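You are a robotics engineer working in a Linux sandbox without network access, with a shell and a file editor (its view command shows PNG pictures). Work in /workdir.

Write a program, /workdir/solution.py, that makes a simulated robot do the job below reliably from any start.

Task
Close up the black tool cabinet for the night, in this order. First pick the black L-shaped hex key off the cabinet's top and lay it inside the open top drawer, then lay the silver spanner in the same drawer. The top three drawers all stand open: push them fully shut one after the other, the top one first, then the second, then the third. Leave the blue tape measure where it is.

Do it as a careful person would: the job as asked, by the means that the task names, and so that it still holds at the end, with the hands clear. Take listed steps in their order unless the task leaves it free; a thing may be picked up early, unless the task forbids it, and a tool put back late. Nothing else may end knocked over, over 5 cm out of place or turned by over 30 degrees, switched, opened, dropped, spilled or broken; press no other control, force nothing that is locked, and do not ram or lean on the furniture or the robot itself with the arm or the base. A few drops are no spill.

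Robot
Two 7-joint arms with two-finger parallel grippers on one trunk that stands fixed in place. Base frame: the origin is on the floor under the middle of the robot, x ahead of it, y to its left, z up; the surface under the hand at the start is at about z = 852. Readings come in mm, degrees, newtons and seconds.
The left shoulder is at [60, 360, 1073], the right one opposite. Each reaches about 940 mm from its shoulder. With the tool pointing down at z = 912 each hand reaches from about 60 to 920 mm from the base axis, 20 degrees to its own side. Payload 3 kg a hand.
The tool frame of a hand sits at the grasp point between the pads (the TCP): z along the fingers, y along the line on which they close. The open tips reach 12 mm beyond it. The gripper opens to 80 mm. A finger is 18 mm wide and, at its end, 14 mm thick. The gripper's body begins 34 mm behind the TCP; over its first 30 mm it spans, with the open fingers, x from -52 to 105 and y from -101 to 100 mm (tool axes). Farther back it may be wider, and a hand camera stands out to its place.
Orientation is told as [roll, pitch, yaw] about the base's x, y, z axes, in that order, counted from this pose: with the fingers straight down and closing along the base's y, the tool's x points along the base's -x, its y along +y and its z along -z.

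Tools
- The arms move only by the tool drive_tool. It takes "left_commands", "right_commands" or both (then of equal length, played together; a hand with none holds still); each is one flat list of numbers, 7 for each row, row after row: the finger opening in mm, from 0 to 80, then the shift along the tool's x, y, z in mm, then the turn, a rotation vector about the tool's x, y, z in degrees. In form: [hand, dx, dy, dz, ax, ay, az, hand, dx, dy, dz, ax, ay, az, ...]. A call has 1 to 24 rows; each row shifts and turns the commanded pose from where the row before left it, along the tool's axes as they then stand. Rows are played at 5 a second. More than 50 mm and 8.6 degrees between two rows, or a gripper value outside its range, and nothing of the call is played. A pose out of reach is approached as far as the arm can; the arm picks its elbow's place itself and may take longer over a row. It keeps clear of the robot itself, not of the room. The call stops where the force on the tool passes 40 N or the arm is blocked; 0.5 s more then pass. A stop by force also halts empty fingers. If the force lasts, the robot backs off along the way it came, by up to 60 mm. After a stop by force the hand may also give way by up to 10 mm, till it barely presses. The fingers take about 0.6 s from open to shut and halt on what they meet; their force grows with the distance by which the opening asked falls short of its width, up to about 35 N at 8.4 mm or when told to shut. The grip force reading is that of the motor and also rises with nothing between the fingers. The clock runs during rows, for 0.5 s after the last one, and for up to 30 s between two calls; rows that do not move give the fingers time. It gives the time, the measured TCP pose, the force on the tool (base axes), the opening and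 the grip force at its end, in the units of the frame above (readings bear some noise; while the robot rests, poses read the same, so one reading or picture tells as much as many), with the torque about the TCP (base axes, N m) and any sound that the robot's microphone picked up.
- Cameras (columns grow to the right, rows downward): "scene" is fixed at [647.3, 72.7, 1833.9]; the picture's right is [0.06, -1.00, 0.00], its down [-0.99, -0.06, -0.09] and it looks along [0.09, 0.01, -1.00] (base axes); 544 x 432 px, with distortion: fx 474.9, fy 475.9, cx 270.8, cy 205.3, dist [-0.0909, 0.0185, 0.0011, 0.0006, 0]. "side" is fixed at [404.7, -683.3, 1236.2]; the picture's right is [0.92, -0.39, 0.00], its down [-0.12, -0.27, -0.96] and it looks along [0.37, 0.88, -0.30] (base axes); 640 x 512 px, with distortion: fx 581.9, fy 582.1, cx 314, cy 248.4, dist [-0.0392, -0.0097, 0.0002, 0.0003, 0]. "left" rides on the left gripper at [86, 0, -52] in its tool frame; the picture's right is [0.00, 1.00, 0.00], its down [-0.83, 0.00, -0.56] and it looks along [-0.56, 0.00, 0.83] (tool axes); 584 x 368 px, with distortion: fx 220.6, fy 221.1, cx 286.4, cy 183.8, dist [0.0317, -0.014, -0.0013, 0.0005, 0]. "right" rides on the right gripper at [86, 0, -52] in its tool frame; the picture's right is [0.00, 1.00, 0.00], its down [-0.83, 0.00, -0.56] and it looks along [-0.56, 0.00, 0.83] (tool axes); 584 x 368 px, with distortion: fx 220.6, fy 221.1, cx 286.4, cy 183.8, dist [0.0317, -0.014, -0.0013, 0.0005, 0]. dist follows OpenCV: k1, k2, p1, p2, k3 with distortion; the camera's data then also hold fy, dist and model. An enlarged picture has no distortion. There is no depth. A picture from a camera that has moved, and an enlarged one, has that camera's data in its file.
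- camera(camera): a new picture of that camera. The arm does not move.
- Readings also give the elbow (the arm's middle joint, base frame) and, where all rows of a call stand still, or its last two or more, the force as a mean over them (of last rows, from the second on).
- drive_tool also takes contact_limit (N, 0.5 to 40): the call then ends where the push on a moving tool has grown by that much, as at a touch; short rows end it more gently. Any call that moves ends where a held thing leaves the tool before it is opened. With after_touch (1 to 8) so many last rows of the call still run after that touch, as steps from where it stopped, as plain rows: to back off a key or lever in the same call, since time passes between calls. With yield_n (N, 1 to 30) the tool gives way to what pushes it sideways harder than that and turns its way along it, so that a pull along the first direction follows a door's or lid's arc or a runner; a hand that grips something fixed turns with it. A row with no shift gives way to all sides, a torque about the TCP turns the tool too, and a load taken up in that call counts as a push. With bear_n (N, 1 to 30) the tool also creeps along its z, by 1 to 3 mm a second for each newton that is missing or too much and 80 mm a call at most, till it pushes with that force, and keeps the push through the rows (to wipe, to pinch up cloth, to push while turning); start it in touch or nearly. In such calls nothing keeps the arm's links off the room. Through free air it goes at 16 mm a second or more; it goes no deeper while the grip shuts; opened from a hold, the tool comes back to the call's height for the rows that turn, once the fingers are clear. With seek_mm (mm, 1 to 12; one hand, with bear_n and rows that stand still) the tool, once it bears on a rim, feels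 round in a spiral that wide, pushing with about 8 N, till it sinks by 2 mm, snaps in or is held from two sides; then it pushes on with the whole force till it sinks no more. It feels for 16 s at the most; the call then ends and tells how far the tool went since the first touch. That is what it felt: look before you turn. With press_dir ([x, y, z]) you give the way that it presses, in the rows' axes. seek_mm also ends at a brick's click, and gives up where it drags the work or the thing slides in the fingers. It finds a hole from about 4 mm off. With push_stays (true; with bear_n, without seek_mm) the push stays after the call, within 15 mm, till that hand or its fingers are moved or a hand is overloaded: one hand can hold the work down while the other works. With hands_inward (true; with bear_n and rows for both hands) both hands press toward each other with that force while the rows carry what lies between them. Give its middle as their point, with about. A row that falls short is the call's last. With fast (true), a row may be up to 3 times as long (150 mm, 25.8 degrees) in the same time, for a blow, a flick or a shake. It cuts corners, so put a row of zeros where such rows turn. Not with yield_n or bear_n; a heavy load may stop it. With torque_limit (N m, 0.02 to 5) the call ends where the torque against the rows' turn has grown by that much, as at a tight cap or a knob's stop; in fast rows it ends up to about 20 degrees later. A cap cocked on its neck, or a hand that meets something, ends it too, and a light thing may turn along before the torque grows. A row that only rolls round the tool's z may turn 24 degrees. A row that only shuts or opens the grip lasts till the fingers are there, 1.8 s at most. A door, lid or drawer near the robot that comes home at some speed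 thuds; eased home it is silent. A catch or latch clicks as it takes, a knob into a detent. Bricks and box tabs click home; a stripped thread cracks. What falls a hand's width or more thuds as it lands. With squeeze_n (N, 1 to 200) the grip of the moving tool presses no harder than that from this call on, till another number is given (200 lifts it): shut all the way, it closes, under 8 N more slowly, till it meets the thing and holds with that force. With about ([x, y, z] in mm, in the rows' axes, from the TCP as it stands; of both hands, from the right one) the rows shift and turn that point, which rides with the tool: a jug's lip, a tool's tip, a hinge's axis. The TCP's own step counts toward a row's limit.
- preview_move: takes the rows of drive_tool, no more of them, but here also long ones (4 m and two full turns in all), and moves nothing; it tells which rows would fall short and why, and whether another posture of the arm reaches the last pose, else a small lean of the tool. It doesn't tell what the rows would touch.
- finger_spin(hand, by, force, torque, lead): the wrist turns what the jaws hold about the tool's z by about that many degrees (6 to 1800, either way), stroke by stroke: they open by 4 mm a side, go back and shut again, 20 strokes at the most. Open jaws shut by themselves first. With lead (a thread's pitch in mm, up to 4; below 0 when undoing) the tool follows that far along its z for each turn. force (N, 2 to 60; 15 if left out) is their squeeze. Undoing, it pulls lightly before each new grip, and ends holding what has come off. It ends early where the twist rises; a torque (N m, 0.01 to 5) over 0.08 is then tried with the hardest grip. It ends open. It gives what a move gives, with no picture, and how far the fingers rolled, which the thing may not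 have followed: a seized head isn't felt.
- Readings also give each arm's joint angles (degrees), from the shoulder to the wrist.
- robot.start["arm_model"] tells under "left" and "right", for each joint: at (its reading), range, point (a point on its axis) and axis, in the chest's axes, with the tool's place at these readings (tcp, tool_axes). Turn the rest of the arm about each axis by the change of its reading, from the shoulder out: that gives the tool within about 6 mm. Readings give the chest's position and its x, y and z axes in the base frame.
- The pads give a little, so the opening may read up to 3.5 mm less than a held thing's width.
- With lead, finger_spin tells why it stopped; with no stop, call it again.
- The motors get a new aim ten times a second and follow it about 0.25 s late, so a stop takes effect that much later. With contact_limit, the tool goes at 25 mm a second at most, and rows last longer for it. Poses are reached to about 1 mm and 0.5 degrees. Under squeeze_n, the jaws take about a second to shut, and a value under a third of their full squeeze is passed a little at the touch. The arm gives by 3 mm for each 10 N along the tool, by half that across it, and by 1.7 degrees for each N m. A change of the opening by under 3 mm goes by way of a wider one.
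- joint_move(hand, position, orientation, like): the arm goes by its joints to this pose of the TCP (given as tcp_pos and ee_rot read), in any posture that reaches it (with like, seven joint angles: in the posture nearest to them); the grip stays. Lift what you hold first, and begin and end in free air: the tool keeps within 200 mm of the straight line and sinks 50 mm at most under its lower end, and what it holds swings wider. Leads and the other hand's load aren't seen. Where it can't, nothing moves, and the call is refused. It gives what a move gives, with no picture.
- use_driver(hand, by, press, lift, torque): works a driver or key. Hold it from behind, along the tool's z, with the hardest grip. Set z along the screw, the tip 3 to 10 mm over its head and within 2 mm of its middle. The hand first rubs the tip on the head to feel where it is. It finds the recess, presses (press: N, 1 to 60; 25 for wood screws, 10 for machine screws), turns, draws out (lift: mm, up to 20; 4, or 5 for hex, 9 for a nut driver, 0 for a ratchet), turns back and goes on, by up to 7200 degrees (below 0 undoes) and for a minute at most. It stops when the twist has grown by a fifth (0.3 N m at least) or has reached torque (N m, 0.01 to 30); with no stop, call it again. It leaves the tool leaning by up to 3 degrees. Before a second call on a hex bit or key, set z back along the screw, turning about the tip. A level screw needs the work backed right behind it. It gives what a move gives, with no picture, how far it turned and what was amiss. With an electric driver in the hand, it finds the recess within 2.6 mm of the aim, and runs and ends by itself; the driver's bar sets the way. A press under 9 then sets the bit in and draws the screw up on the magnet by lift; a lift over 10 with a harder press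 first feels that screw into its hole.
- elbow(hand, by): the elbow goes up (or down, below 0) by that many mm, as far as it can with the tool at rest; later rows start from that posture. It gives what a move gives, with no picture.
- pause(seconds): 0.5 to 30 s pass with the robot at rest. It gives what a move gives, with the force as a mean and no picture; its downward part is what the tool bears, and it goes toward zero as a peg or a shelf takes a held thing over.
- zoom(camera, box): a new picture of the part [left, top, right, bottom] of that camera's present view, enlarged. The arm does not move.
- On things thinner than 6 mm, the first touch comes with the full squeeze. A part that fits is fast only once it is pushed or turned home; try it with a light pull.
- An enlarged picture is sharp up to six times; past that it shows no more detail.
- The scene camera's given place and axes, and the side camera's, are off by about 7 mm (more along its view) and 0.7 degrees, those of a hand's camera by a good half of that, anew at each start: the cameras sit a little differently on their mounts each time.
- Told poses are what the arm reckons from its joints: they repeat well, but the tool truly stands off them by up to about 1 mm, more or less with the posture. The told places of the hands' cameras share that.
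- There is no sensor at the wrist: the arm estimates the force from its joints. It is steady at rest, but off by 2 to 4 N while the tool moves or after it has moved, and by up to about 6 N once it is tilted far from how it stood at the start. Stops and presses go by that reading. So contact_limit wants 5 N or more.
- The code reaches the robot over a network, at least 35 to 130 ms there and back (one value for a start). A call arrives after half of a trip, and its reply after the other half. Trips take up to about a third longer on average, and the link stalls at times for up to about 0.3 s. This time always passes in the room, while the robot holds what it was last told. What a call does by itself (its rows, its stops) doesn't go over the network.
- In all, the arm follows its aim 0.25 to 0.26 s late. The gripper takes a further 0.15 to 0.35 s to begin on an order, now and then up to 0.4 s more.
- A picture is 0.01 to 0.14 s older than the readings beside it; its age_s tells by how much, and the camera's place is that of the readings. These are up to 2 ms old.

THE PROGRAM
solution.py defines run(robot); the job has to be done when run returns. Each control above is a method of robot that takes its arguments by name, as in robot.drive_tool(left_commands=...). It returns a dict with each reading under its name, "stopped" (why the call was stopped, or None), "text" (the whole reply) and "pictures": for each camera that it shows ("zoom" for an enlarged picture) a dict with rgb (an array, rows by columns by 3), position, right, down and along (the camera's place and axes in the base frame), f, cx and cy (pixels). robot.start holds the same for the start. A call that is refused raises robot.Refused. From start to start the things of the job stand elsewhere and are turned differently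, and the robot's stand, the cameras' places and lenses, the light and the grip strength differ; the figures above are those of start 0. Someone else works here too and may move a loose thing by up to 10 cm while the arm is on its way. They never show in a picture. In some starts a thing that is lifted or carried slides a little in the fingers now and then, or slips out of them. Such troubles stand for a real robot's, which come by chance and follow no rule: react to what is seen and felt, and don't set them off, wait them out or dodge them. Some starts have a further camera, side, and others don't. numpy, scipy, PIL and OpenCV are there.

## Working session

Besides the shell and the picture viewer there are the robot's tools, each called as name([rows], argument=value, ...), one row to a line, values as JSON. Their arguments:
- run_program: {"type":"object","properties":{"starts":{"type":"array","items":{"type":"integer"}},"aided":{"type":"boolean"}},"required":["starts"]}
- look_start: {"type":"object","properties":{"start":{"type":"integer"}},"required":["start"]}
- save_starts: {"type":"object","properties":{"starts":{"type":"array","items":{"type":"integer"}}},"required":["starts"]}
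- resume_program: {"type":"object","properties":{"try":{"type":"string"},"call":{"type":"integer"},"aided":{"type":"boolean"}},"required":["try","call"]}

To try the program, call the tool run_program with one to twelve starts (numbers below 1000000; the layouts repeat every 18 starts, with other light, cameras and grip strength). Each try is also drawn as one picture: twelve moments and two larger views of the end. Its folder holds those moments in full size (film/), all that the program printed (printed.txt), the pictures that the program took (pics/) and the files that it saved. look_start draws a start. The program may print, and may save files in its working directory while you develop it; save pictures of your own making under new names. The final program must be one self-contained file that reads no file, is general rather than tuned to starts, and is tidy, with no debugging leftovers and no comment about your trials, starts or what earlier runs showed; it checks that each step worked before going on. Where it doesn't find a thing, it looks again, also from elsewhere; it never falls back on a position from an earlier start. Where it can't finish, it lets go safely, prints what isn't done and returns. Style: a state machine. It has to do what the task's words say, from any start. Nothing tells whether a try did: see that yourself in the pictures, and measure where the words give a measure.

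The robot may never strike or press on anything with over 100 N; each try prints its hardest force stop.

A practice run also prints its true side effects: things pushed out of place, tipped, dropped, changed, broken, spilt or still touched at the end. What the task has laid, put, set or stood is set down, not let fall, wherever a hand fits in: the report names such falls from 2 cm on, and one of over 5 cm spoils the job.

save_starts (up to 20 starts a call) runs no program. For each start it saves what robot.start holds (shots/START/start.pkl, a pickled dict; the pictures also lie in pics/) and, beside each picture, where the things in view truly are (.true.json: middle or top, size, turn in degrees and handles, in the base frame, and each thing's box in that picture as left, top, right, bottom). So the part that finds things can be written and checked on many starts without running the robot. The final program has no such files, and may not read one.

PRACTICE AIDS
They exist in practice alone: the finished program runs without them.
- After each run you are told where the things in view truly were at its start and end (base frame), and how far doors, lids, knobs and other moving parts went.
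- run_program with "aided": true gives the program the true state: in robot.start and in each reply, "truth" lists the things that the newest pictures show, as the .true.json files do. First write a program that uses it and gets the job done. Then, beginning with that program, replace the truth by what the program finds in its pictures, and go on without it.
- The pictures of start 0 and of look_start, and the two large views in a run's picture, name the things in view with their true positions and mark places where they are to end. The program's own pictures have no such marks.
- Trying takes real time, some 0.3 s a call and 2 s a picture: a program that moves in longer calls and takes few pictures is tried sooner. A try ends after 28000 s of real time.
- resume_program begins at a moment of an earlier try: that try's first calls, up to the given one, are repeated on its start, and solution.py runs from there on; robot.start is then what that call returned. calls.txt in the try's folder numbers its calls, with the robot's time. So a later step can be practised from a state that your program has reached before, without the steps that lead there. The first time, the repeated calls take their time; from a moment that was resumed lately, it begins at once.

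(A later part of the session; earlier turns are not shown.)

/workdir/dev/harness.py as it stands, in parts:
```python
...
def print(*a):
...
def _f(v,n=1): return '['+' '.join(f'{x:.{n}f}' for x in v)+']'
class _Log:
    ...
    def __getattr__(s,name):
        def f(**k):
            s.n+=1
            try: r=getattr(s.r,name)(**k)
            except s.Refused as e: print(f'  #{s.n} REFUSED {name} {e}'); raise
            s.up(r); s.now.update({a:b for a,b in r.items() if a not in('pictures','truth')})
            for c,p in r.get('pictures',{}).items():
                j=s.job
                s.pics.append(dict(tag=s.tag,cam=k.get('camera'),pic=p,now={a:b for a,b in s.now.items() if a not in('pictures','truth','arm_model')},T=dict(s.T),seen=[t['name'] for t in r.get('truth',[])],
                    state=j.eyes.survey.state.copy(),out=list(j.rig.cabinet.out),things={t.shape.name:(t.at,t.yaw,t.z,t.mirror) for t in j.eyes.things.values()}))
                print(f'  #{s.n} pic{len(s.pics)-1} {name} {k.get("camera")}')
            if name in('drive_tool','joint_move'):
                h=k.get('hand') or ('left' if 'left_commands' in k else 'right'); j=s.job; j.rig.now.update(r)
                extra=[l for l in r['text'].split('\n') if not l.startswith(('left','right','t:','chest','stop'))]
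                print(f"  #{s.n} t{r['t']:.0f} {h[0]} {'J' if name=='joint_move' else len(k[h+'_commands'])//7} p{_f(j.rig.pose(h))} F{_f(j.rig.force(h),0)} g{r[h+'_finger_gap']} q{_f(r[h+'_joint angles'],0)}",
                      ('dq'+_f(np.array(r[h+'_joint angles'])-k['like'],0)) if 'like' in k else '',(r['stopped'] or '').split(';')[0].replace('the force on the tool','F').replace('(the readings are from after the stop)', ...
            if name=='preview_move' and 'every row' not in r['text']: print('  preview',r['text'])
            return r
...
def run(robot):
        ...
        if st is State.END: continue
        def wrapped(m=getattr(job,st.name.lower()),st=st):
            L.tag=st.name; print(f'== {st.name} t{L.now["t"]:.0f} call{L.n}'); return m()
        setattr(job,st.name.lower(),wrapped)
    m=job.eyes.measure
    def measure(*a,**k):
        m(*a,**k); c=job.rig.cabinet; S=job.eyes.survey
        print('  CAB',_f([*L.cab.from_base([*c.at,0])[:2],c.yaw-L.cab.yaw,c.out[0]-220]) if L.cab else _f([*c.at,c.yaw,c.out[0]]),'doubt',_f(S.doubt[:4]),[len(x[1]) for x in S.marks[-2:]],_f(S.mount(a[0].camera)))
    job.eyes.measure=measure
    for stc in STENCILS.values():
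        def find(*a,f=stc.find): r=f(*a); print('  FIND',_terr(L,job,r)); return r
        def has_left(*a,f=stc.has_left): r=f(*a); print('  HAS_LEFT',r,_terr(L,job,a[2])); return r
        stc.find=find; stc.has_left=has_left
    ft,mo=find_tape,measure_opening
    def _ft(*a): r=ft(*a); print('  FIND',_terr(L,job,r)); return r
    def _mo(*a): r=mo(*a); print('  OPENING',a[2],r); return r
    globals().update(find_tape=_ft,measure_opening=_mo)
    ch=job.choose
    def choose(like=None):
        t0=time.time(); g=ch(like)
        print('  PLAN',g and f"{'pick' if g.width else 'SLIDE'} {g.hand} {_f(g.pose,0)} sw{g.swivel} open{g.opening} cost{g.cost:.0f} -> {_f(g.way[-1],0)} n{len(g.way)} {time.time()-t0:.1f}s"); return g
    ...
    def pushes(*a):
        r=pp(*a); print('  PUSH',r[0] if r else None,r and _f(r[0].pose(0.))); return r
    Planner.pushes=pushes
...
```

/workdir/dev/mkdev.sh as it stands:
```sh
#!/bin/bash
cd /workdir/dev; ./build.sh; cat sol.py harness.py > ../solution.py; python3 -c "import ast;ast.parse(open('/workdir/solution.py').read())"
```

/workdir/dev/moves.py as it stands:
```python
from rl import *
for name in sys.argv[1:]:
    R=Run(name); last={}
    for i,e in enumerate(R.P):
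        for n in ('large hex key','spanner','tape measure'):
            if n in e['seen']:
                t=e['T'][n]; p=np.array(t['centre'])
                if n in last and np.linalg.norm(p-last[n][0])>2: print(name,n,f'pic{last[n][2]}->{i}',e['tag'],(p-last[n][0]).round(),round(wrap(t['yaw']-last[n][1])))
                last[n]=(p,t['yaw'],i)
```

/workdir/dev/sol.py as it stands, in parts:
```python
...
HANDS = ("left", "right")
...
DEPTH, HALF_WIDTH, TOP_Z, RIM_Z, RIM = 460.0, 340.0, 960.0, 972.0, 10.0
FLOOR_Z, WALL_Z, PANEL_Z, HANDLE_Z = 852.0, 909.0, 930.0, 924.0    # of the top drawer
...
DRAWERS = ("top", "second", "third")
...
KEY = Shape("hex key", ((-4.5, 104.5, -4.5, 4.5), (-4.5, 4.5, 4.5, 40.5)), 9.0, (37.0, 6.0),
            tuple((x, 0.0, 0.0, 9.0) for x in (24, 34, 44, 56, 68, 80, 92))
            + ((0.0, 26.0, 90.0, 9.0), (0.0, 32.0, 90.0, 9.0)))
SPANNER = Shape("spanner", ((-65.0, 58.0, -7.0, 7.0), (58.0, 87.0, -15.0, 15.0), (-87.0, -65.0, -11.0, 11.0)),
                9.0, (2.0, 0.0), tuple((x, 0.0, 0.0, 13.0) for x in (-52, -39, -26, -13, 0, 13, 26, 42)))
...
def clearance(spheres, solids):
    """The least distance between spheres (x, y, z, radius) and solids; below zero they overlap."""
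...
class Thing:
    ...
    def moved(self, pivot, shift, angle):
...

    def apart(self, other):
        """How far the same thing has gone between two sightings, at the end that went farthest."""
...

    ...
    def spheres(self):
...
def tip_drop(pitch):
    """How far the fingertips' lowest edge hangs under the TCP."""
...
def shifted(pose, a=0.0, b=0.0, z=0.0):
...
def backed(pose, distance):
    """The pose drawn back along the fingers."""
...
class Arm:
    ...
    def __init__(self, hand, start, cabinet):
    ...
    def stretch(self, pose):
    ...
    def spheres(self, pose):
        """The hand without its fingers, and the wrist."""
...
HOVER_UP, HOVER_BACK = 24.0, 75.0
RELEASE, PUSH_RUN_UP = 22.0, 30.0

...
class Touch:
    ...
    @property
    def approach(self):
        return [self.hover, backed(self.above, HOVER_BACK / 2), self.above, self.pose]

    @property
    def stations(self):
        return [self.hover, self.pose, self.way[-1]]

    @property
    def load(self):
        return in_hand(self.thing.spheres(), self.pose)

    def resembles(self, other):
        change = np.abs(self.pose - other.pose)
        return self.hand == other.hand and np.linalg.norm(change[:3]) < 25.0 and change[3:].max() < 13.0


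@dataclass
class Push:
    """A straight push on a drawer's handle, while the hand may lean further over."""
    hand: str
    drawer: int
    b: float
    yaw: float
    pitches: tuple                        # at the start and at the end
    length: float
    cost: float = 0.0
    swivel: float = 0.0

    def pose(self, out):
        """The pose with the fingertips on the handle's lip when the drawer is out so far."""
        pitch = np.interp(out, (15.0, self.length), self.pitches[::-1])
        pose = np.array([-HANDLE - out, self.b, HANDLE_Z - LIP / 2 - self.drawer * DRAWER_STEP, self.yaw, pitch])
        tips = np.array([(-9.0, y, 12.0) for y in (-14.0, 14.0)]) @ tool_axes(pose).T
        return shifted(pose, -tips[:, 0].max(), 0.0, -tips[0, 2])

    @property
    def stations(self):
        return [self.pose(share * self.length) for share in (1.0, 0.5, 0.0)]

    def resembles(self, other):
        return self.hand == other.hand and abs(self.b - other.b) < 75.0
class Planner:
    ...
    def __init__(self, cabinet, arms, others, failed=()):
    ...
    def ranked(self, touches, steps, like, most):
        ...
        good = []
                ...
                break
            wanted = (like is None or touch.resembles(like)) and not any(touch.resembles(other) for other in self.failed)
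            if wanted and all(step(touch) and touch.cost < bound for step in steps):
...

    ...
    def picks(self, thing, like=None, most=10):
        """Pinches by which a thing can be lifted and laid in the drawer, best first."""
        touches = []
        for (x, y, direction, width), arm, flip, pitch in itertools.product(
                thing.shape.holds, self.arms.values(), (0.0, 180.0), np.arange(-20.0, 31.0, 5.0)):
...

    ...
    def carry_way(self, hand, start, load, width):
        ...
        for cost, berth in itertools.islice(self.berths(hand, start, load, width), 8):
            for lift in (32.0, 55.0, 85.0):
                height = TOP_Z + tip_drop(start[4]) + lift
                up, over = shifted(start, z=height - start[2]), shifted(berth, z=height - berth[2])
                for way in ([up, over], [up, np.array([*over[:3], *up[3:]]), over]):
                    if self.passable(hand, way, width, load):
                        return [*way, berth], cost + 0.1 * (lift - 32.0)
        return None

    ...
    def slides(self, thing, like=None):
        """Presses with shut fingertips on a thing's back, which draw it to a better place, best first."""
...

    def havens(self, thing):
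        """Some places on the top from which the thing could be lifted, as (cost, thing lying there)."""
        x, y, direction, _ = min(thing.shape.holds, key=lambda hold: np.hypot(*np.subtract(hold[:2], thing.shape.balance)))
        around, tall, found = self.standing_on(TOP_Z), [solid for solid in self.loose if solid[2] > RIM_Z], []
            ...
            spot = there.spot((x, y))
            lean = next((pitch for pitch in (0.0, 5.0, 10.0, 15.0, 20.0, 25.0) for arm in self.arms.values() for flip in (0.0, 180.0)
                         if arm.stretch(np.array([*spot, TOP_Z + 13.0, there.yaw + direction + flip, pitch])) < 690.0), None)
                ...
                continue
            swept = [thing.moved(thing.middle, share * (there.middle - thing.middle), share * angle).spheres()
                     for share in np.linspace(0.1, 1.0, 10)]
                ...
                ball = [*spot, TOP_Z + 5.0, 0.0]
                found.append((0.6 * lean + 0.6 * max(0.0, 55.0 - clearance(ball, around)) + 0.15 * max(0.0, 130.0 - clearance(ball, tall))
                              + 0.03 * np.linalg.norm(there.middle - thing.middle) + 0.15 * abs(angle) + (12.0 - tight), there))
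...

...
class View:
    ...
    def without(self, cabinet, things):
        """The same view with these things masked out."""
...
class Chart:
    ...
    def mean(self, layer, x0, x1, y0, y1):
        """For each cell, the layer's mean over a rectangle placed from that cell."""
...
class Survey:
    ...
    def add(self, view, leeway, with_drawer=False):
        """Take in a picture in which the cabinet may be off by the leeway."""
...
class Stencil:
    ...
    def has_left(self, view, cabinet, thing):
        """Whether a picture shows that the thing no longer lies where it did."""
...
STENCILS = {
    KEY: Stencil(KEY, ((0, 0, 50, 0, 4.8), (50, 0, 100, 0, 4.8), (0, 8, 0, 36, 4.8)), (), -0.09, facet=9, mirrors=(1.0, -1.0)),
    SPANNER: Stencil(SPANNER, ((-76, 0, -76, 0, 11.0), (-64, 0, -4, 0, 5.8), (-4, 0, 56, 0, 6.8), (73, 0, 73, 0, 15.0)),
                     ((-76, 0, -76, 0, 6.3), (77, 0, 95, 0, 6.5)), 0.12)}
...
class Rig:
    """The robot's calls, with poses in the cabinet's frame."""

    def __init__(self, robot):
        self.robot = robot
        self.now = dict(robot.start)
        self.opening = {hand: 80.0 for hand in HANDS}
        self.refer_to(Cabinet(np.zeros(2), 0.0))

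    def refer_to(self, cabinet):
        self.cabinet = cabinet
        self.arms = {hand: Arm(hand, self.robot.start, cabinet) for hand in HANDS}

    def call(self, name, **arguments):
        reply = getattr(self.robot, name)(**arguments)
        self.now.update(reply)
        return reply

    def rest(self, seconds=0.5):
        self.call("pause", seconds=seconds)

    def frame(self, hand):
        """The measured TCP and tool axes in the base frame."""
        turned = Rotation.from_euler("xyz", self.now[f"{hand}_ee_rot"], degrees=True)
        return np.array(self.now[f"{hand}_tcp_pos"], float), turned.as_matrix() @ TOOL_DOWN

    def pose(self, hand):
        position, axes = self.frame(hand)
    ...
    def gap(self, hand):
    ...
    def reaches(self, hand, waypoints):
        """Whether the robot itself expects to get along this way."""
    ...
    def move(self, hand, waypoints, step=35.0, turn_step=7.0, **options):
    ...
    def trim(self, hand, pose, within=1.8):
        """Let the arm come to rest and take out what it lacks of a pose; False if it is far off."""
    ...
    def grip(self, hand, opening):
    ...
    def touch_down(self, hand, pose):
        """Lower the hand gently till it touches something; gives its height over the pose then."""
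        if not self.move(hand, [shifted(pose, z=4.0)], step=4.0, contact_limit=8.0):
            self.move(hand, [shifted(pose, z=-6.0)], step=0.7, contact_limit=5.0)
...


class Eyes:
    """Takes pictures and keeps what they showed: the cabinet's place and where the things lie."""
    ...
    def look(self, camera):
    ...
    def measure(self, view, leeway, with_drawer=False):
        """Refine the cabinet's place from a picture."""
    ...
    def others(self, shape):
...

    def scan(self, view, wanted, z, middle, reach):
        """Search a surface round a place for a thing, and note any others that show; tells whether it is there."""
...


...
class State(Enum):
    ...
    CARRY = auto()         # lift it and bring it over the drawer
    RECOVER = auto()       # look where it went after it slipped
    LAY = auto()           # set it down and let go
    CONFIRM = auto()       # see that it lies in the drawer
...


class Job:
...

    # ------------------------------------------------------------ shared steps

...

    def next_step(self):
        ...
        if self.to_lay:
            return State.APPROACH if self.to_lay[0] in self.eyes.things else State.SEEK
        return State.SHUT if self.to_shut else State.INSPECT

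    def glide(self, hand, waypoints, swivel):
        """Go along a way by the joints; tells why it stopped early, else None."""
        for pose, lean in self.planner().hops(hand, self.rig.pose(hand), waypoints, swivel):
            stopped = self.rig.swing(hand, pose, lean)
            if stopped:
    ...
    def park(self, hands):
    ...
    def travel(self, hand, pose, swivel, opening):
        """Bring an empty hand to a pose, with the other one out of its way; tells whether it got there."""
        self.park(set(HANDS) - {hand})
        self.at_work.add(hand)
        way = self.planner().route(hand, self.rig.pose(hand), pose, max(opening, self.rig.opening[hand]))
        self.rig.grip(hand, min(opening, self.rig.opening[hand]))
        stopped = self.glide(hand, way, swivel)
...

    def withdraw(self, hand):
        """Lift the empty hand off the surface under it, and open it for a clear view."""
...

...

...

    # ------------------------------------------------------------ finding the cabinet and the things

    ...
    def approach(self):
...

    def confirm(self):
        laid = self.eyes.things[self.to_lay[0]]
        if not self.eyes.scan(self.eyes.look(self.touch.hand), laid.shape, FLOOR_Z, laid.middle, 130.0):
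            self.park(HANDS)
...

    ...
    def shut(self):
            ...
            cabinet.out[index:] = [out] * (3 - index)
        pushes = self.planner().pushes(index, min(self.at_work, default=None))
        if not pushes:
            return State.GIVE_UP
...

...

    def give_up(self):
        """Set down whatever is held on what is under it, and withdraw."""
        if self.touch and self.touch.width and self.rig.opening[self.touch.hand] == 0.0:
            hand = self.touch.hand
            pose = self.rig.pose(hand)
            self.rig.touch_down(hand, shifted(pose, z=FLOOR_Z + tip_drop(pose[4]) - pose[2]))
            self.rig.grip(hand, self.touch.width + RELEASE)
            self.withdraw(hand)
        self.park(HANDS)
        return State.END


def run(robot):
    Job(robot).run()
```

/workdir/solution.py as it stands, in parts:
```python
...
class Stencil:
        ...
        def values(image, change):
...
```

```bash
cd /workdir/dev; python3 - <<'EOF'
p='src/20_plan.py'; s=open(p).read()
s=s.replace('''            for lift in (32.0, 55.0, 85.0):
                height = TOP_Z + tip_drop(start[4]) + lift
                up, over = shifted(start, z=height - start[2]), shifted(berth, z=height - berth[2])
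''','''            for lift in (LIFT, 55.0, 85.0, TOP_Z - FLOOR_Z + LIFT):
                up, over = shifted(start, z=lift), shifted(berth, z=start[2] + lift - berth[2])
''').replace("cost + 0.1 * (lift - 32.0)","cost + 0.1 * (lift - LIFT)").replace("RELEASE, PUSH_RUN_UP = 22.0, 30.0","LIFT, RELEASE, PUSH_RUN_UP = 32.0, 22.0, 30.0")
old=s[s.index("            lean = next((pitch"):s.index("            swept = [")]
new='''            leans = [self.lean_for(spot, there.yaw + direction + slip) for slip in (0.0, -12.0, 12.0)]
            if leans[0] > 25.0 or clearance(there.spheres(), around) < 20.0:
                continue
'''
s=s.replace(old,new).replace("found.append((0.6 * lean + 0.6","found.append((0.6 * np.mean(leans) + 0.6")
s=s.replace('''    def havens(self, thing):
        """Some places on the top from which the thing could be lifted, as (cost, thing lying there)."""
''','''    def lean_for(self, spot, direction):
        """The least pitch at which a hand reaches a bar on the top."""
        return next((pitch for pitch in np.arange(0.0, 26.0, 5.0) for arm in self.arms.values() for flip in (0.0, 180.0)
                     if arm.stretch(np.array([*spot, TOP_Z + tip_drop(pitch), direction + flip, pitch])) < 690.0), 60.0)

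    def havens(self, thing):
        """Some places on the top from which the thing could be lifted, even if it turns a little, as (cost, thing lying there)."""
''')
open(p,'w').write(s)

p='src/40_rig.py'; s=open(p).read()
s=s.replace("[shifted(pose, z=4.0)], step=4.0, contact_limit=8.0)","[shifted(pose, z=4.0)], step=5.0, contact_limit=8.0)")
open(p,'w').write(s)

p='src/50_job.py'; s=open(p).read()
s=s.replace('''    RECOVER = auto()       # look where it went after it slipped
''','''    PUT_BACK = auto()      # set it down where it lay, as its way is blocked
    RECOVER = auto()       # look where it went after it slipped
''')
a=s.index("    def __init__(self, robot):"); b=s.index("    # ------------------------------------------------------------ shared steps")
s=s[:a]+'''    def __init__(self, robot):
        self.rig = Rig(robot)
        self.eyes = Eyes(self.rig)
        self.to_lay, self.to_shut, self.unsure = [KEY, SPANNER], [0, 1, 2], []
        self.at_work, self.hand = set(HANDS), None
        self.touch, self.failed, self.doubted = None, [], None
        self.visits, self.misses = Counter(), 0

    def run(self):
        state = State.LOCATE
        while state is not State.END:
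            self.visits[state] += 1
            if self.visits[state] > self.VISITS.get(state, 20):
                state = State.GIVE_UP
            try:
                state = getattr(self, state.name.lower())()
            except self.rig.robot.Refused as refusal:
                print("The robot refused a call:", refusal)
                state = State.END if state is State.GIVE_UP else State.GIVE_UP
        left = (self.unsure + [f"the {shape.name} isn't laid in the drawer" for shape in self.to_lay]
                + [f"the {DRAWERS[index]} drawer isn't shut" for index in self.to_shut])
        print("Not done: " + "; ".join(left) + "." if left else "Done: both tools lie in the top drawer and the drawers are shut.")

'''+s[b:]
s=s.replace('''        self.at_work.add(hand)
        way''','''        self.at_work.add(hand)
        self.hand = hand
        way''')
a=s.index("    def withdraw(self"); b=s.index("    # ------------------------------------------------------------ finding the cabinet")
s=s[:a]+'''    def withdraw(self):
        """Lift the empty hand straight off the surface under it, and open it for a clear view."""
        pose = self.rig.pose(self.hand)
        lifted = shifted(pose, z=max(HOVER_UP, TOP_Z + tip_drop(pose[4]) + HOVER_UP - pose[2]))
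        self.rig.move(self.hand, [lifted, backed(lifted, HOVER_BACK)] if pose[2] > TOP_Z else [lifted], step=12.0)
        self.rig.grip(self.hand, 80.0)
        self.rig.rest()

    def let_go(self, pose):
        """Ease the held thing off the surface that it has touched, release it there and withdraw."""
        self.rig.move(self.hand, [shifted(pose, z=self.rig.pose(self.hand)[2] + 1.0 - pose[2])])
        self.rig.grip(self.hand, self.touch.width + RELEASE)
        self.withdraw()

    def choose(self, like=None):
        """A pinch for the next thing if there is one, else a slide; but a touch like the given one before all."""
        thing = self.eyes.things[self.to_lay[0]]
        planner = self.planner(without=thing.shape)
        touches = ((like and (planner.picks if like.width else planner.slides)(thing, like))
                   or planner.picks(thing) or planner.slides(thing))
        return touches[0] if touches else None

    def holding(self):
        return self.touch.width - 5.0 < self.rig.gap(self.hand) < self.touch.width + 4.0

'''+s[b:]
s=s.replace('''                        return State.APPROACH
        return State.SEEK

    # ---''','''                        return State.APPROACH
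        if self.visits[State.LAY] or self.visits[State.RECOVER]:
            self.unsure.append(f"the {self.to_lay.pop(0).name} left the hand, but wasn't seen in the drawer")
            return self.next_step()
        return State.SEEK

    # ---''')
a=s.index("    def approach(self):"); b=s.index("    def confirm(self):")
s=s[:a]+'''    def approach(self):
        self.touch = touch = self.choose()
        if touch is None:
            if self.eyes.things[self.to_lay[0]].z == FLOOR_Z:
                self.unsure.append(f"the {self.to_lay.pop(0).name} slipped into the drawer, where the hand can't take it up to lay it")
                return self.next_step()
            self.failed = []
            return State.SEEK
        if self.travel(touch.hand, touch.hover, touch.swivel, 80.0):
            return State.AIM
        self.failed.append(touch)
        return State.APPROACH

    def aim(self):
        hand, planned, old = self.hand, self.touch, self.eyes.things[self.to_lay[0]]
        view = self.eyes.look(hand)
        self.eyes.measure(view, 8.0)
        if not self.eyes.scan(view, old.shape, old.z, old.middle, 200.0):
            return State.SEEK
        self.misses, self.touch = 0, planned and self.choose(like=planned)
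        touch = self.touch
        if not (touch and touch.resembles(planned)):
            return State.APPROACH
        if not self.rig.reaches(hand, [*touch.approach, *touch.way]):
            self.failed.append(touch)
            return State.APPROACH
        self.rig.grip(hand, touch.opening)
        if self.rig.move(hand, touch.approach[:3], step=12.0, turn_step=4.0) or not self.rig.trim(hand, touch.above):
            self.failed.append(touch)
        elif not touch.width:
            return State.SLIDE
        elif (self.doubted and self.doubted.apart(touch.thing) < 8.0) or not self.eyes.has_left(hand, touch.thing):
            return State.PINCH
        self.doubted = touch.thing
        self.rig.move(hand, [touch.hover], step=12.0)
        self.rig.grip(hand, 80.0)
        self.rig.rest()
        return State.AIM

    def slide(self):
        touch, hand = self.touch, self.hand
        height = self.rig.touch_down(hand, touch.pose)
        if -5.5 < height < 4.0:
            self.rig.move(hand, [shifted(touch.pose, z=height - 1.0)])
            self.rig.move(hand, [shifted(touch.way[0], z=height - 1.0)], step=6.0, turn_step=2.0, contact_limit=20.0)
            self.rig.rest()
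            end = self.rig.pose(hand)
            self.eyes.things[touch.thing.shape] = touch.thing.moved(touch.pose[:2], end[:2] - touch.pose[:2], end[3] - touch.pose[3])
        self.withdraw()
        self.failed.append(touch)
        self.touch = None
        return State.AIM

    def pinch(self):
        touch, hand = self.touch, self.hand
        height = self.rig.touch_down(hand, touch.pose)
        if height < 2.8:
            self.rig.move(hand, [shifted(touch.pose, z=height + 1.0)])
            self.rig.grip(hand, 0.0)
            self.rig.rest()
            if self.holding():
                return State.CARRY
            self.rig.grip(hand, touch.opening)
        self.withdraw()
        self.failed.append(touch)
        return State.AIM

    def carry(self):
        touch, hand = self.touch, self.hand
        stopped = self.rig.move(hand, touch.way[:1], step=8.0)
        if not stopped and self.holding():
            stopped = self.glide(hand, touch.way[1:-1], touch.swivel)
        if not stopped and self.holding():
            stopped = not self.rig.trim(hand, touch.way[-2])
        if not self.holding():
            return State.RECOVER
        return State.PUT_BACK if stopped else State.LAY

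    def put_back(self):
        touch, hand = self.touch, self.hand
        pose = self.rig.pose(hand)
        self.failed.append(touch)
        for waypoint in (shifted(pose, z=touch.way[0][2] - pose[2]), touch.way[0]):
            if self.rig.move(hand, [waypoint], step=12.0, turn_step=4.0) and self.holding():
                return State.GIVE_UP
            if not self.holding():
                return State.RECOVER
        self.rig.touch_down(hand, touch.pose)
        self.let_go(touch.pose)
        return State.AIM

    def recover(self):
        shape, place = self.to_lay[0], self.rig.pose(self.hand)[:2]
        del self.eyes.things[shape]
        self.rig.grip(self.hand, self.touch.width + RELEASE)
        self.withdraw()
        view = self.eyes.look(self.hand)
        found = any(self.eyes.scan(view, shape, z, place, 230.0) for z in (TOP_Z, FLOOR_Z)[::1 if place[0] > 0.0 else -1])
        return State.APPROACH if found else State.SEEK

    def lay(self):
        touch, berth = self.touch, self.touch.way[-1]
        height = self.rig.touch_down(self.hand, berth)
        if not self.holding():
            return State.RECOVER
        if height > 15.0:
            return State.PUT_BACK
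        self.let_go(berth)
        laid = touch.thing.moved(touch.pose[:2], berth[:2] - touch.pose[:2], berth[3] - touch.pose[3])
        laid.z = FLOOR_Z
        self.eyes.things[laid.shape] = laid
        return State.CONFIRM

'''+s[b:]
s=s.replace("self.eyes.look(self.touch.hand), laid.shape","self.eyes.look(self.hand), laid.shape")
s=s.replace('''        pushes = self.planner().pushes(index, min(self.at_work, default=None))
''','''        self.eyes.things = {shape: thing for shape, thing in self.eyes.things.items() if thing.z == TOP_Z}
        pushes = self.planner().pushes(index, self.hand)
''')
a=s.index("    def give_up(self):"); b=s.index("def run(robot):")
s=s[:a]+'''    def give_up(self):
        """Set down whatever is held on what is under it, and withdraw."""
        if self.touch and self.touch.width and self.holding():
            pose = self.rig.pose(self.hand)
            floor = shifted(pose, z=FLOOR_Z + tip_drop(pose[4]) - pose[2])
            self.rig.touch_down(self.hand, floor)
            self.let_go(floor)
        self.park(HANDS)
        return State.END


'''+s[b:]
open(p,'w').write(s)

p='src/20_plan.py'; s=open(p).read()
s=s.replace('''        return self.hand == other.hand and np.linalg.norm(change[:3]) < 25.0 and change[3:].max() < 13.0
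''','''        return self.hand == other.hand and np.linalg.norm(change[:3]) < 25.0 and change[3:].max() < 13.0

    def repeats(self, other):
        return self.resembles(other) and self.width == other.width and self.thing.apart(other.thing) < 10.0
''').replace('''    def resembles(self, other):
        return self.hand == other.hand and abs(self.b''','''    def repeats(self, other):
        return self.hand == other.hand and abs(self.b''').replace("not any(touch.resembles(other) for other in self.failed)","not any(touch.repeats(other) for other in self.failed)")
s=s.replace('''        touches = []
        tips = [''','''        if thing.z != TOP_Z:
            return []
        touches = []
        tips = [''')
open(p,'w').write(s)

p='src/45_eyes.py'; s=open(p).read()
s=s.replace('''    def scan(self, view''','''    def has_left(self, hand, thing):
        view = self.look(hand).without(self.rig.cabinet, self.others(thing.shape))
        return STENCILS[thing.shape].has_left(view, self.rig.cabinet, thing)

    def scan(self, view''')
open(p,'w').write(s)

p='harness.py'; s=open(p).read()
s=s.replace("    job.eyes.measure=measure\n","""    job.eyes.measure=measure
    sc=search_cabinet
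    def _sc(v): r=sc(v); print(f'  SEARCH {r[0]:.1f}'); return r
    globals().update(search_cabinet=_sc)
""").replace("print('  PUSH',r[0] if r else None,r and _f(r[0].pose(0.)))","print('  PUSH',r and f'{r[0].hand} {r[0].pitches} cost{r[0].cost:.0f} sw{r[0].swivel}',r and _f(r[0].pose(0.)))")
s=s.replace(".replace('the force on the tool','F')",".replace('the force on the tool changed by as much as was asked','CONTACT')")
open(p,'w').write(s)
EOF
./mkdev.sh; python3 -m pyflakes sol.py 2>/dev/null | head; cat tplan.py
```

```text
from common import *
import time, sol
from sol import *
def truth_world(T):
    p=cabpose(T); yaw=np.degrees(p[2]); cab=Cabinet(p[:2]+turn((31.,0),yaw),yaw,[220.,100.,100.])
    th={}
    for n,sh,off in (('large hex key',KEY,(50,18)),('spanner',SPANNER,(0,0)),('tape measure',TAPE,(0,0))):
        if n in T:
            y=T[n]['yaw']-yaw; th[sh.name]=Thing(sh,cab.from_base(T[n]['centre'])[:2]-turn(off,y),y)
    return cab,th
def desc(g): return f"{'pick' if g.width else 'SLIDE'} {g.hand} pose {g.pose.round().tolist()} sw {g.swivel} open {g.opening} cost {g.cost:.0f} -> {g.way[-1].round().tolist()} n{len(g.way)}"
if __name__=='__main__':
  for s in map(int,sys.argv[1:]):
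    d,T=load(s); cab,th=truth_world(T); arms={h:Arm(h,d,cab) for h in HANDS}
    for n in ('hex key','spanner'):
        t0=time.time()
        P=Planner(cab,arms,[t for k,t in th.items() if k!=n and not (n=='spanner' and k=='hex key')])
        g=P.picks(th[n]); t1=time.time()
        if not g: g=P.slides(th[n])
        print(s,n,f'{t1-t0:.1f}s {time.time()-t1:.1f}s',desc(g[0]) if g else None, arms[g[0].hand].posture(g[0].pose,g[0].swivel).round().astype(int).tolist() if g else '')
    for k in range(3):
        t0=time.time(); p=Planner(cab,arms,[]).pushes(k,'right'); cab.out[k]=0
        if not p: print('NO PUSH',k); continue
        p=p[0]; q=None; qs=[]
        for x in p.stations: q=arms[p.hand].posture(x,p.swivel,q); qs.append(q.round().astype(int).tolist())
        print('    push',k,f'{time.time()-t0:.1f}s',p.hand,p.swivel,p.b,p.yaw,p.pitches,round(p.cost),qs[0],qs[-1])
```

run_program(starts=[6,7,8,9,10,11], aided=true)

```text
start 6: the program ran to its end; ended at 242 s after 151 calls; force stops 0; side effects: none; picture: runs/008_start6/film.png
truly, at the start (base frame, mm): large hex key middle [628.0, 460.0, 965.0], turned -156.0 degrees; top tool cabinet drawer inside top [623.0, 340.0, 852.0], turned -45.0 degrees; spanner middle [801.0, 405.0, 964.0], turned 12.0 degrees; top tool cabinet drawer middle [559.0, 277.0, 872.0], slid to 220.0 (shut 0.0, open 375.0); second tool cabinet drawer middle [644.0, 362.0, 779.0], slid to 100.0 (shut 0.0, open 375.0); third tool cabinet drawer middle [644.0, 362.0, 685.0], slid to 100.0 (shut 0.0, open 375.0)
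truly, at the end (base frame, mm): large hex key middle [754.0, 394.0, 857.0], turned -147.0 degrees; spanner middle [826.0, 318.0, 856.0], turned 10.0 degrees; top tool cabinet drawer middle [715.0, 432.0, 872.0], slid to -0.0 (shut 0.0, open 375.0); second tool cabinet drawer middle [715.0, 432.0, 779.0], slid to -0.0 (shut 0.0, open 375.0); third tool cabinet drawer middle [715.0, 432.0, 685.0], slid to -0.0 (shut 0.0, open 375.0); tool clamp switch middle [407.0, -888.0, 1093.0], turned to 0.0 degrees (shut 0.0, open 100.0); press main switch middle [407.0, -888.0, 975.0], turned to 90.0 degrees (shut 0.0, open 90.0); back gauge switch middle [331.0, -963.0, 1093.0], turned to 0.0 degrees (shut 0.0, open 90.0)
truly, parts that move: top tool cabinet drawer slides from 0 (shut) to 375 (open) mm: 220 at the start, -0 to 220 on the way, -0 at the end; second tool cabinet drawer slides from 0 (shut) to 375 (open) mm: 100 at the start, -0 to 100 on the way, -0 at the end; third tool cabinet drawer slides from 0 (shut) to 375 (open) mm: 100 at the start, -0 to 100 on the way, -0 at the end; tool clamp switch turns from 0 (shut) to 100 (open) degrees: 0 at the start, 0 to 0 on the way, 0 at the end; press main switch turns from 0 (shut) to 90 (open) degrees: 90 at the start, 90 to 90 on the way, 90 at the end; back gauge switch turns from 0 (shut) to 90 (open) degrees: 0 at the start, 0 to 0 on the way, 0 at the end
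Done: both tools lie in the top drawer and the drawers are shut.
LOCA SURV SEEK APPR AIM AIM APPR AIM PINC CARR LAY CONF APPR AIM PINC CARR LAY CONF SHUT SHUT SHUT INSP

start 7: the program ran to its end; ended at 357 s after 235 calls; force stops 1, the hardest at 40 N; side effects: none; picture: runs/008_start7/film.png
truly, at the start (base frame, mm): large hex key middle [883.0, -315.0, 965.0], turned -140.0 degrees; top tool cabinet drawer inside top [623.0, -340.0, 852.0], turned -135.0 degrees; spanner middle [749.0, -409.0, 964.0], turned 130.0 degrees; top tool cabinet drawer middle [559.0, -277.0, 872.0], slid to 220.0 (shut 0.0, open 375.0); second tool cabinet drawer middle [644.0, -361.0, 779.0], slid to 100.0 (shut 0.0, open 375.0); third tool cabinet drawer middle [644.0, -361.0, 685.0], slid to 100.0 (shut 0.0, open 375.0)
truly, at the end (base frame, mm): large hex key middle [811.0, -280.0, 857.0], turned -63.0 degrees; spanner middle [739.0, -398.0, 856.0], turned 100.0 degrees; top tool cabinet drawer middle [715.0, -432.0, 872.0], slid to -0.0 (shut 0.0, open 375.0); second tool cabinet drawer middle [715.0, -432.0, 779.0], slid to -0.0 (shut 0.0, open 375.0); third tool cabinet drawer middle [715.0, -432.0, 685.0], slid to -0.0 (shut 0.0, open 375.0)
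truly, parts that move: top tool cabinet drawer slides from 0 (shut) to 375 (open) mm: 220 at the start, -0 to 220 on the way, -0 at the end; second tool cabinet drawer slides from 0 (shut) to 375 (open) mm: 100 at the start, -0 to 100 on the way, -0 at the end; third tool cabinet drawer slides from 0 (shut) to 375 (open) mm: 100 at the start, -0 to 100 on the way, -0 at the end; fourth tool cabinet drawer slides from 0 (shut) to 375 (open) mm: 0 at the start, 0 to 0 on the way, 0 at the end; fifth tool cabinet drawer slides from 0 (shut) to 375 (open) mm: 0 at the start, 0 to 0 on the way, 0 at the end
Done: both tools lie in the top drawer and the drawers are shut.
LOCA SURV SEEK APPR AIM PINC CARR LAY CONF APPR AIM PINC CARR LAY CONF SHUT SHUT SHUT INSP SHUT INSP SHUT INSP SHUT GIVE

start 8: the program ran to its end; ended at 229 s after 143 calls; force stops 0; side effects: none; picture: runs/008_start8/film.png
truly, at the start (base frame, mm): large hex key middle [647.0, 460.0, 965.0], turned 19.0 degrees; top tool cabinet drawer inside top [694.0, 270.0, 852.0], turned -45.0 degrees; spanner middle [894.0, 247.0, 964.0], turned -73.0 degrees; top tool cabinet drawer middle [630.0, 206.0, 872.0], slid to 220.0 (shut 0.0, open 375.0); second tool cabinet drawer middle [715.0, 291.0, 779.0], slid to 100.0 (shut 0.0, open 375.0); third tool cabinet drawer middle [715.0, 291.0, 685.0], slid to 100.0 (shut 0.0, open 375.0)
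truly, at the end (base frame, mm): large hex key middle [734.0, 446.0, 857.0], turned 27.0 degrees; spanner middle [806.0, 323.0, 856.0], turned -92.0 degrees; top tool cabinet drawer middle [786.0, 362.0, 872.0], slid to -0.0 (shut 0.0, open 375.0); second tool cabinet drawer middle [786.0, 362.0, 779.0], slid to -0.0 (shut 0.0, open 375.0); third tool cabinet drawer middle [786.0, 362.0, 685.0], slid to -0.0 (shut 0.0, open 375.0)
truly, parts that move: top tool cabinet drawer slides from 0 (shut) to 375 (open) mm: 220 at the start, -0 to 220 on the way, -0 at the end; second tool cabinet drawer slides from 0 (shut) to 375 (open) mm: 100 at the start, -0 to 100 on the way, -0 at the end; third tool cabinet drawer slides from 0 (shut) to 375 (open) mm: 100 at the start, -0 to 100 on the way, -0 at the end; fourth tool cabinet drawer slides from 0 (shut) to 375 (open) mm: 0 at the start, 0 to 0 on the way, 0 at the end; fifth tool cabinet drawer slides from 0 (shut) to 375 (open) mm: 0 at the start, 0 to 0 on the way, 0 at the end
Done: both tools lie in the top drawer and the drawers are shut.
LOCA SURV SEEK APPR AIM PINC CARR LAY CONF APPR AIM SLID AIM APPR AIM PINC CARR LAY CONF SHUT SHUT SHUT INSP

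start 9: the program ran to its end; ended at 272 s after 175 calls; force stops 0; side effects: none; picture: runs/008_start9/film.png
truly, at the start (base frame, mm): large hex key middle [916.0, 203.0, 965.0], turned -93.0 degrees; top tool cabinet drawer inside top [681.0, 0.0, 852.0], turned -90.0 degrees; spanner middle [894.0, -199.0, 964.0], turned -55.0 degrees; top tool cabinet drawer middle [591.0, 0.0, 872.0], slid to 220.0 (shut 0.0, open 375.0); second tool cabinet drawer middle [711.0, 0.0, 779.0], slid to 100.0 (shut 0.0, open 375.0); third tool cabinet drawer middle [711.0, 0.0, 685.0], slid to 100.0 (shut 0.0, open 375.0)
truly, at the end (base frame, mm): large hex key middle [799.0, -6.0, 857.0], turned -90.0 degrees; spanner middle [802.0, -199.0, 856.0], turned -42.0 degrees; top tool cabinet drawer middle [811.0, 0.0, 872.0], slid to -0.0 (shut 0.0, open 375.0); second tool cabinet drawer middle [811.0, 0.0, 779.0], slid to -0.0 (shut 0.0, open 375.0); third tool cabinet drawer middle [811.0, 0.0, 685.0], slid to -0.0 (shut 0.0, open 375.0)
truly, parts that move: top tool cabinet drawer slides from 0 (shut) to 375 (open) mm: 220 at the start, -0 to 220 on the way, -0 at the end; second tool cabinet drawer slides from 0 (shut) to 375 (open) mm: 100 at the start, -0 to 100 on the way, -0 at the end; third tool cabinet drawer slides from 0 (shut) to 375 (open) mm: 100 at the start, -0 to 100 on the way, -0 at the end; fourth tool cabinet drawer slides from 0 (shut) to 375 (open) mm: 0 at the start, 0 to 0 on the way, 0 at the end; fifth tool cabinet drawer slides from 0 (shut) to 375 (open) mm: 0 at the start, 0 to 0 on the way, 0 at the end
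Done: both tools lie in the top drawer and the drawers are shut.
LOCA SURV SEEK APPR AIM PINC CARR LAY CONF APPR AIM SLID AIM SEEK APPR AIM PINC CARR LAY CONF SHUT SHUT SHUT INSP

start 10: the program ran to its end; ended at 287 s after 185 calls; force stops 0; side effects: none; picture: runs/008_start10/film.png
truly, at the start (base frame, mm): large hex key middle [855.0, 196.0, 965.0], turned -167.0 degrees; top tool cabinet drawer inside top [731.0, -50.0, 852.0], turned -90.0 degrees; spanner middle [900.0, -57.0, 964.0], turned -57.0 degrees; top tool cabinet drawer middle [641.0, -50.0, 872.0], slid to 220.0 (shut 0.0, open 375.0); second tool cabinet drawer middle [761.0, -50.0, 779.0], slid to 100.0 (shut 0.0, open 375.0); third tool cabinet drawer middle [761.0, -50.0, 685.0], slid to 100.0 (shut 0.0, open 375.0)
truly, at the end (base frame, mm): large hex key middle [909.0, 151.0, 857.0], turned 119.0 degrees; spanner middle [853.0, -212.0, 856.0], turned -41.0 degrees; top tool cabinet drawer middle [861.0, -50.0, 872.0], slid to -0.0 (shut 0.0, open 375.0); second tool cabinet drawer middle [861.0, -50.0, 779.0], slid to -0.0 (shut 0.0, open 375.0); third tool cabinet drawer middle [861.0, -50.0, 685.0], slid to -0.0 (shut 0.0, open 375.0)
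truly, parts that move: top tool cabinet drawer slides from 0 (shut) to 375 (open) mm: 220 at the start, -0 to 220 on the way, -0 at the end; second tool cabinet drawer slides from 0 (shut) to 375 (open) mm: 100 at the start, -0 to 100 on the way, -0 at the end; third tool cabinet drawer slides from 0 (shut) to 375 (open) mm: 100 at the start, -0 to 100 on the way, -0 at the end; fifth tool cabinet drawer slides from 0 (shut) to 375 (open) mm: 0 at the start, 0 to 0 on the way, 0 at the end
Not done: the hex key slipped into the drawer, where the hand can't take it up to lay it.
LOCA SURV SEEK APPR AIM AIM APPR AIM PINC CARR LAY RECO APPR APPR AIM SLID AIM APPR AIM PINC CARR LAY CONF SHUT SHUT SHUT INSP

start 11: the program ran to its end; ended at 318 s after 190 calls; force stops 0; side effects: none; picture: runs/008_start11/film.png
truly, at the start (base frame, mm): large hex key middle [799.0, 174.0, 965.0], turned 118.0 degrees; top tool cabinet drawer inside top [681.0, 0.0, 852.0], turned -90.0 degrees; spanner middle [816.0, 16.0, 964.0], turned -94.0 degrees; top tool cabinet drawer middle [591.0, 0.0, 872.0], slid to 220.0 (shut 0.0, open 375.0); second tool cabinet drawer middle [711.0, 0.0, 779.0], slid to 100.0 (shut 0.0, open 375.0); third tool cabinet drawer middle [711.0, 0.0, 685.0], slid to 100.0 (shut 0.0, open 375.0)
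truly, at the end (base frame, mm): large hex key middle [814.0, 147.0, 857.0], turned 167.0 degrees; top tool cabinet drawer inside top [901.0, 0.0, 852.0], turned -90.0 degrees; spanner middle [802.0, 43.0, 856.0], turned -41.0 degrees; top tool cabinet drawer middle [811.0, 0.0, 872.0], slid to -0.0 (shut 0.0, open 375.0); second tool cabinet drawer middle [811.0, 0.0, 779.0], slid to -0.0 (shut 0.0, open 375.0); third tool cabinet drawer middle [811.0, 0.0, 685.0], slid to -0.0 (shut 0.0, open 375.0)
truly, parts that move: top tool cabinet drawer slides from 0 (shut) to 375 (open) mm: 220 at the start, -0 to 220 on the way, -0 at the end; second tool cabinet drawer slides from 0 (shut) to 375 (open) mm: 100 at the start, -0 to 100 on the way, -0 at the end; third tool cabinet drawer slides from 0 (shut) to 375 (open) mm: 100 at the start, -0 to 100 on the way, -0 at the end; fourth tool cabinet drawer slides from 0 (shut) to 375 (open) mm: 0 at the start, 0 to 0 on the way, 0 at the end; fifth tool cabinet drawer slides from 0 (shut) to 375 (open) mm: 0 at the start, 0 to 0 on the way, 0 at the end
Done: both tools lie in the top drawer and the drawers are shut.
LOCA SURV SEEK APPR AIM AIM APPR AIM APPR AIM SLID AIM APPR AIM PINC CARR LAY CONF APPR AIM SLID AIM APPR AIM PINC CARR LAY CONF SHUT SHUT SHUT INSP
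```

```bash
cd /workdir/runs; cat > ../dev/brief.sh <<'EOF'
#!/bin/bash
# brief.sh RUN : states and key lines only
grep -E "^==|FIND (hex|span)|PLAN|HAS_LEFT|TOUCH|OPENING|PUSH|SEARCH|REFUSED|preview|Trace|Error|left the|blocked|passed|heard" /workdir/runs/$1/log.txt | grep -v "spanner s-\?0\.\|key s-\?0\.[0-4]" | cut -c1-${2:-140}
EOF
chmod +x ../dev/brief.sh; echo "--- 7"; awk '/== INSPECT/{f=1} f' 008_start7/log.txt | grep -v " J p.*dq[^a-z]*$" | cut -c1-200; echo "--- 10";  awk '/== APPROACH t7/{f=0} /== PINCH/{n++} n==1' 008_start10/log.txt | head -30 | cut -c1-200; python3 ../dev/moves.py 008_start{6,7,8,9,10,11} 2>&1 | tail -1; cd ../dev;  python3 moves.py 008_start{6,7,8,9,10,11} | grep -v "SHUT\|CONFIRM"
```

```text
--- 7
== INSPECT t201 call127
  #140 pic11 camera scene
  OPENING 0 0.0
  OPENING 1 0.0
  OPENING 2 96.52663372220889
== SHUT t217 call140
  #141 pic12 camera scene
  OPENING 2 118.52663372220889
  PUSH left (-25.0, -45.0) cost17 sw0.0 [-47.3 0.0 727.1 0.0 -45.0]
  #155 t241 l 10 p[-67.2 -1.0 726.9 -0.2 -44.1] F[-1 1 -0] g0.0 q[59 76 -11 68 -0 -6 15]   
  #156 t245 l 22 p[-48.3 -0.2 728.0 -0.2 -45.2] F[-12 2 3] g0.0 q[58 80 -11 59 -0 -3 15]  stopped in row 19 (left hand): CONTACT 
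  #158 t248 l 6 p[-117.7 -0.1 728.0 -0.2 -45.0] F[-1 2 -1] g0.0 q[62 68 -12 86 1 -17 16]   
== INSPECT t249 call159
  #172 pic13 camera scene
  OPENING 0 0.0
  OPENING 1 0.0
  OPENING 2 96.52663372220889
== SHUT t265 call172
  #173 pic14 camera scene
  OPENING 2 96.52663372220889
  PUSH left (-25.0, -45.0) cost16 sw0.0 [-47.3 0.0 727.1 0.0 -45.0]
  #187 t286 l 9 p[-67.3 0.1 727.2 -0.2 -43.7] F[-1 1 -2] g0.0 q[58 76 -11 68 -3 -6 18]   
  #188 t291 l 22 p[-48.0 -0.6 728.1 -0.2 -45.5] F[-3 2 1] g0.0 q[57 80 -11 59 -3 -4 18]  stopped in row 19 (left hand): CONTACT 
  #190 t293 l 6 p[-118.5 -0.5 728.0 -0.2 -45.5] F[-1 1 0] g0.0 q[63 69 -14 86 -1 -18 19]   
== INSPECT t294 call191
  #204 pic15 camera scene
  OPENING 0 0.0
  OPENING 1 0.0
  OPENING 2 96.52663372220889
== SHUT t311 call204
  #205 pic16 camera scene
  OPENING 2 96.52663372220889
  PUSH left (-25.0, -45.0) cost16 sw0.0 [-47.3 0.0 727.1 0.0 -45.0]
  #219 t332 l 9 p[-67.5 0.1 728.3 0.2 -44.3] F[-2 2 -1] g0.0 q[59 76 -11 68 -1 -7 17]   
  #220 t336 l 22 p[-48.1 -0.3 726.4 -0.4 -44.8] F[-1 1 0] g0.0 q[57 80 -10 59 -2 -3 16]  stopped in row 19 (left hand): CONTACT 
  #222 t339 l 6 p[-117.8 0.1 726.1 -0.4 -45.0] F[0 2 2] g0.0 q[62 69 -13 85 -0 -17 17]   
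== GIVE_UP t340 call223
Done: both tools lie in the top drawer and the drawers are shut.
--- 10
== PINCH t74 call54
  #55 t76 l 4 p[180.1 271.2 979.2 -168.8 25.0] F[-2 0 0] g35.3 q[12 56 -2 53 -10 48 -153]   
  #56 t78 l 16 p[180.1 271.0 974.8 -168.9 25.0] F[-1 -1 2] g35.3 q[12 56 -2 54 -10 47 -153]  stopped in row 11 (left hand): CONTACT 
  TOUCH 0.1 F[-1.7 -0.5 1.9]
  #58 t80 l 1 p[180.0 271.2 975.8 -168.8 25.3] F[-2 -1 1] g35.3 q[12 56 -2 54 -10 47 -153]   
  #59 t82 l 3 p[180.1 271.3 976.1 -168.8 24.9] F[-2 0 2] g7.9 q[12 56 -2 53 -10 48 -153]   
== CARRY t83 call60
  #61 t84 l 4 p[179.6 271.9 1006.5 -169.3 24.9] F[-1 -2 -1] g7.9 q[11 55 -1 52 -10 51 -154]   
  #62 t86 l J p[85.3 234.0 1006.7 -172.6 25.1] F[-1 -0 -1] g7.9 q[15 33 -1 88 -14 36 -148] dq[-2 -0 3 -0 -3 0 2]  
  #63 t88 l J p[-9.1 197.3 1006.5 -176.5 24.9] F[-2 -0 -2] g7.6 q[26 20 -8 110 -14 28 -146] dq[1 0 -1 -0 0 0 -0]  
  #64 t89 l J p[-103.4 159.4 1005.9 -180.0 25.1] F[-2 -0 -2] g7.6 q[31 8 -7 126 -22 24 -137] dq[-0 0 0 0 -1 -0 1]  
== LAY t90 call65
  #66 t92 l 14 p[-103.1 160.0 962.9 -180.0 24.9] F[-1 -1 -2] g0.0 q[31 13 -8 127 -25 19 -134]  stopped in row 11 (left hand): the held thing left the tool ['heard: thud']
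  TOUCH 96.3 F[-0.9 -0.9 -2.2]
== RECOVER t93 call67
  #68 t95 l 3 p[-103.2 160.0 963.0 -180.0 24.9] F[-1 -1 -2] g31.0 q[31 13 -8 127 -25 19 -134]   
  #69 t98 l 10 p[-134.9 159.7 1067.3 -180.0 25.0] F[-3 -2 -0] g31.0 q[31 -1 -5 128 -21 32 -138]   
  #70 t99 l 3 p[-134.7 159.8 1066.2 -180.0 25.0] F[-2 -2 -0] g79.6 q[31 -1 -5 128 -21 32 -138]   
  #72 pic8 camera left
  FIND hex key s4.1 [-1 164] 119 z852 err[-1.8 1.4] -0.3
== APPROACH t100 call72
  PLAN None
== APPROACH t100 call72
  PLAN SLIDE right [170 -8 984 167 40] sw0.0 open0.0 cost42 -> [88 -173 984 167 40] n1 1.6s
  #73 t104 l J p[-168.8 220.1 1086.2 -150.0 21.4] F[-0 -1 -1] g79.6 q[22 -9 3 130 -23 48 -111] dq[1 -0 -1 -0 -0 0 0]  
  #74 t106 l J p[-203.6 279.3 1105.5 -120.0 17.7] F[-2 0 -0] g79.6 q[19 -14 2 131 -19 62 -90] dq[1 -0 -1 0 -0 -0 0]  
  #75 t107 l J p[-238.4 340.0 1124.5 -89.7 14.3] F[-0 0 -1] g79.6 q[14 -19 1 131 -14 72 -71] dq[1 0 -1 0 -0 0 0]  
  #76 t108 l J p[-272.7 399.7 1144.1 -59.8 10.5] F[-1 -0 -0] g79.6 q[4 -25 1 133 -8 79 -53] dq[0 -0 -0 0 0 -0 -0]  
  #77 t109 l J p[-306.7 459.1 1164.0 -29.6 7.2] F[-1 -1 -0] g79.6 q[-6 -31 0 134 -4 83 -35] dq[1 0 -0 -0 -0 0 0]  
  #78 t110 l J p[-341.1 519.1 1183.6 0.3 3.7] F[-1 0 -2] g79.6 q[-17 -36 -0 136 -1 84 -18] dq[1 0 -1 -0 -0 0 0]  
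008_start11 spanner pic16->17 SHUT [221.   0.   0.] 0
008_start6 large hex key pic3->4 AIM [ 99. -14.   0.] 0
008_start8 spanner pic6->7 AIM [-75.  50.   0.] -1
008_start9 spanner pic6->7 AIM [-86.  -9.   0.] -2
008_start10 large hex key pic3->4 AIM [87. 14.  0.] -2
008_start10 large hex key pic7->8 RECOVER [-254.  -59. -108.] -72
008_start10 spanner pic9->10 AIM [ -84. -166.    0.] 2
008_start11 large hex key pic3->4 AIM [ 73. -13.   0.] -3
008_start11 large hex key pic7->8 AIM [-101.   21.    0.] 3
008_start11 spanner pic12->13 AIM [-65.  22.   0.] 6
```

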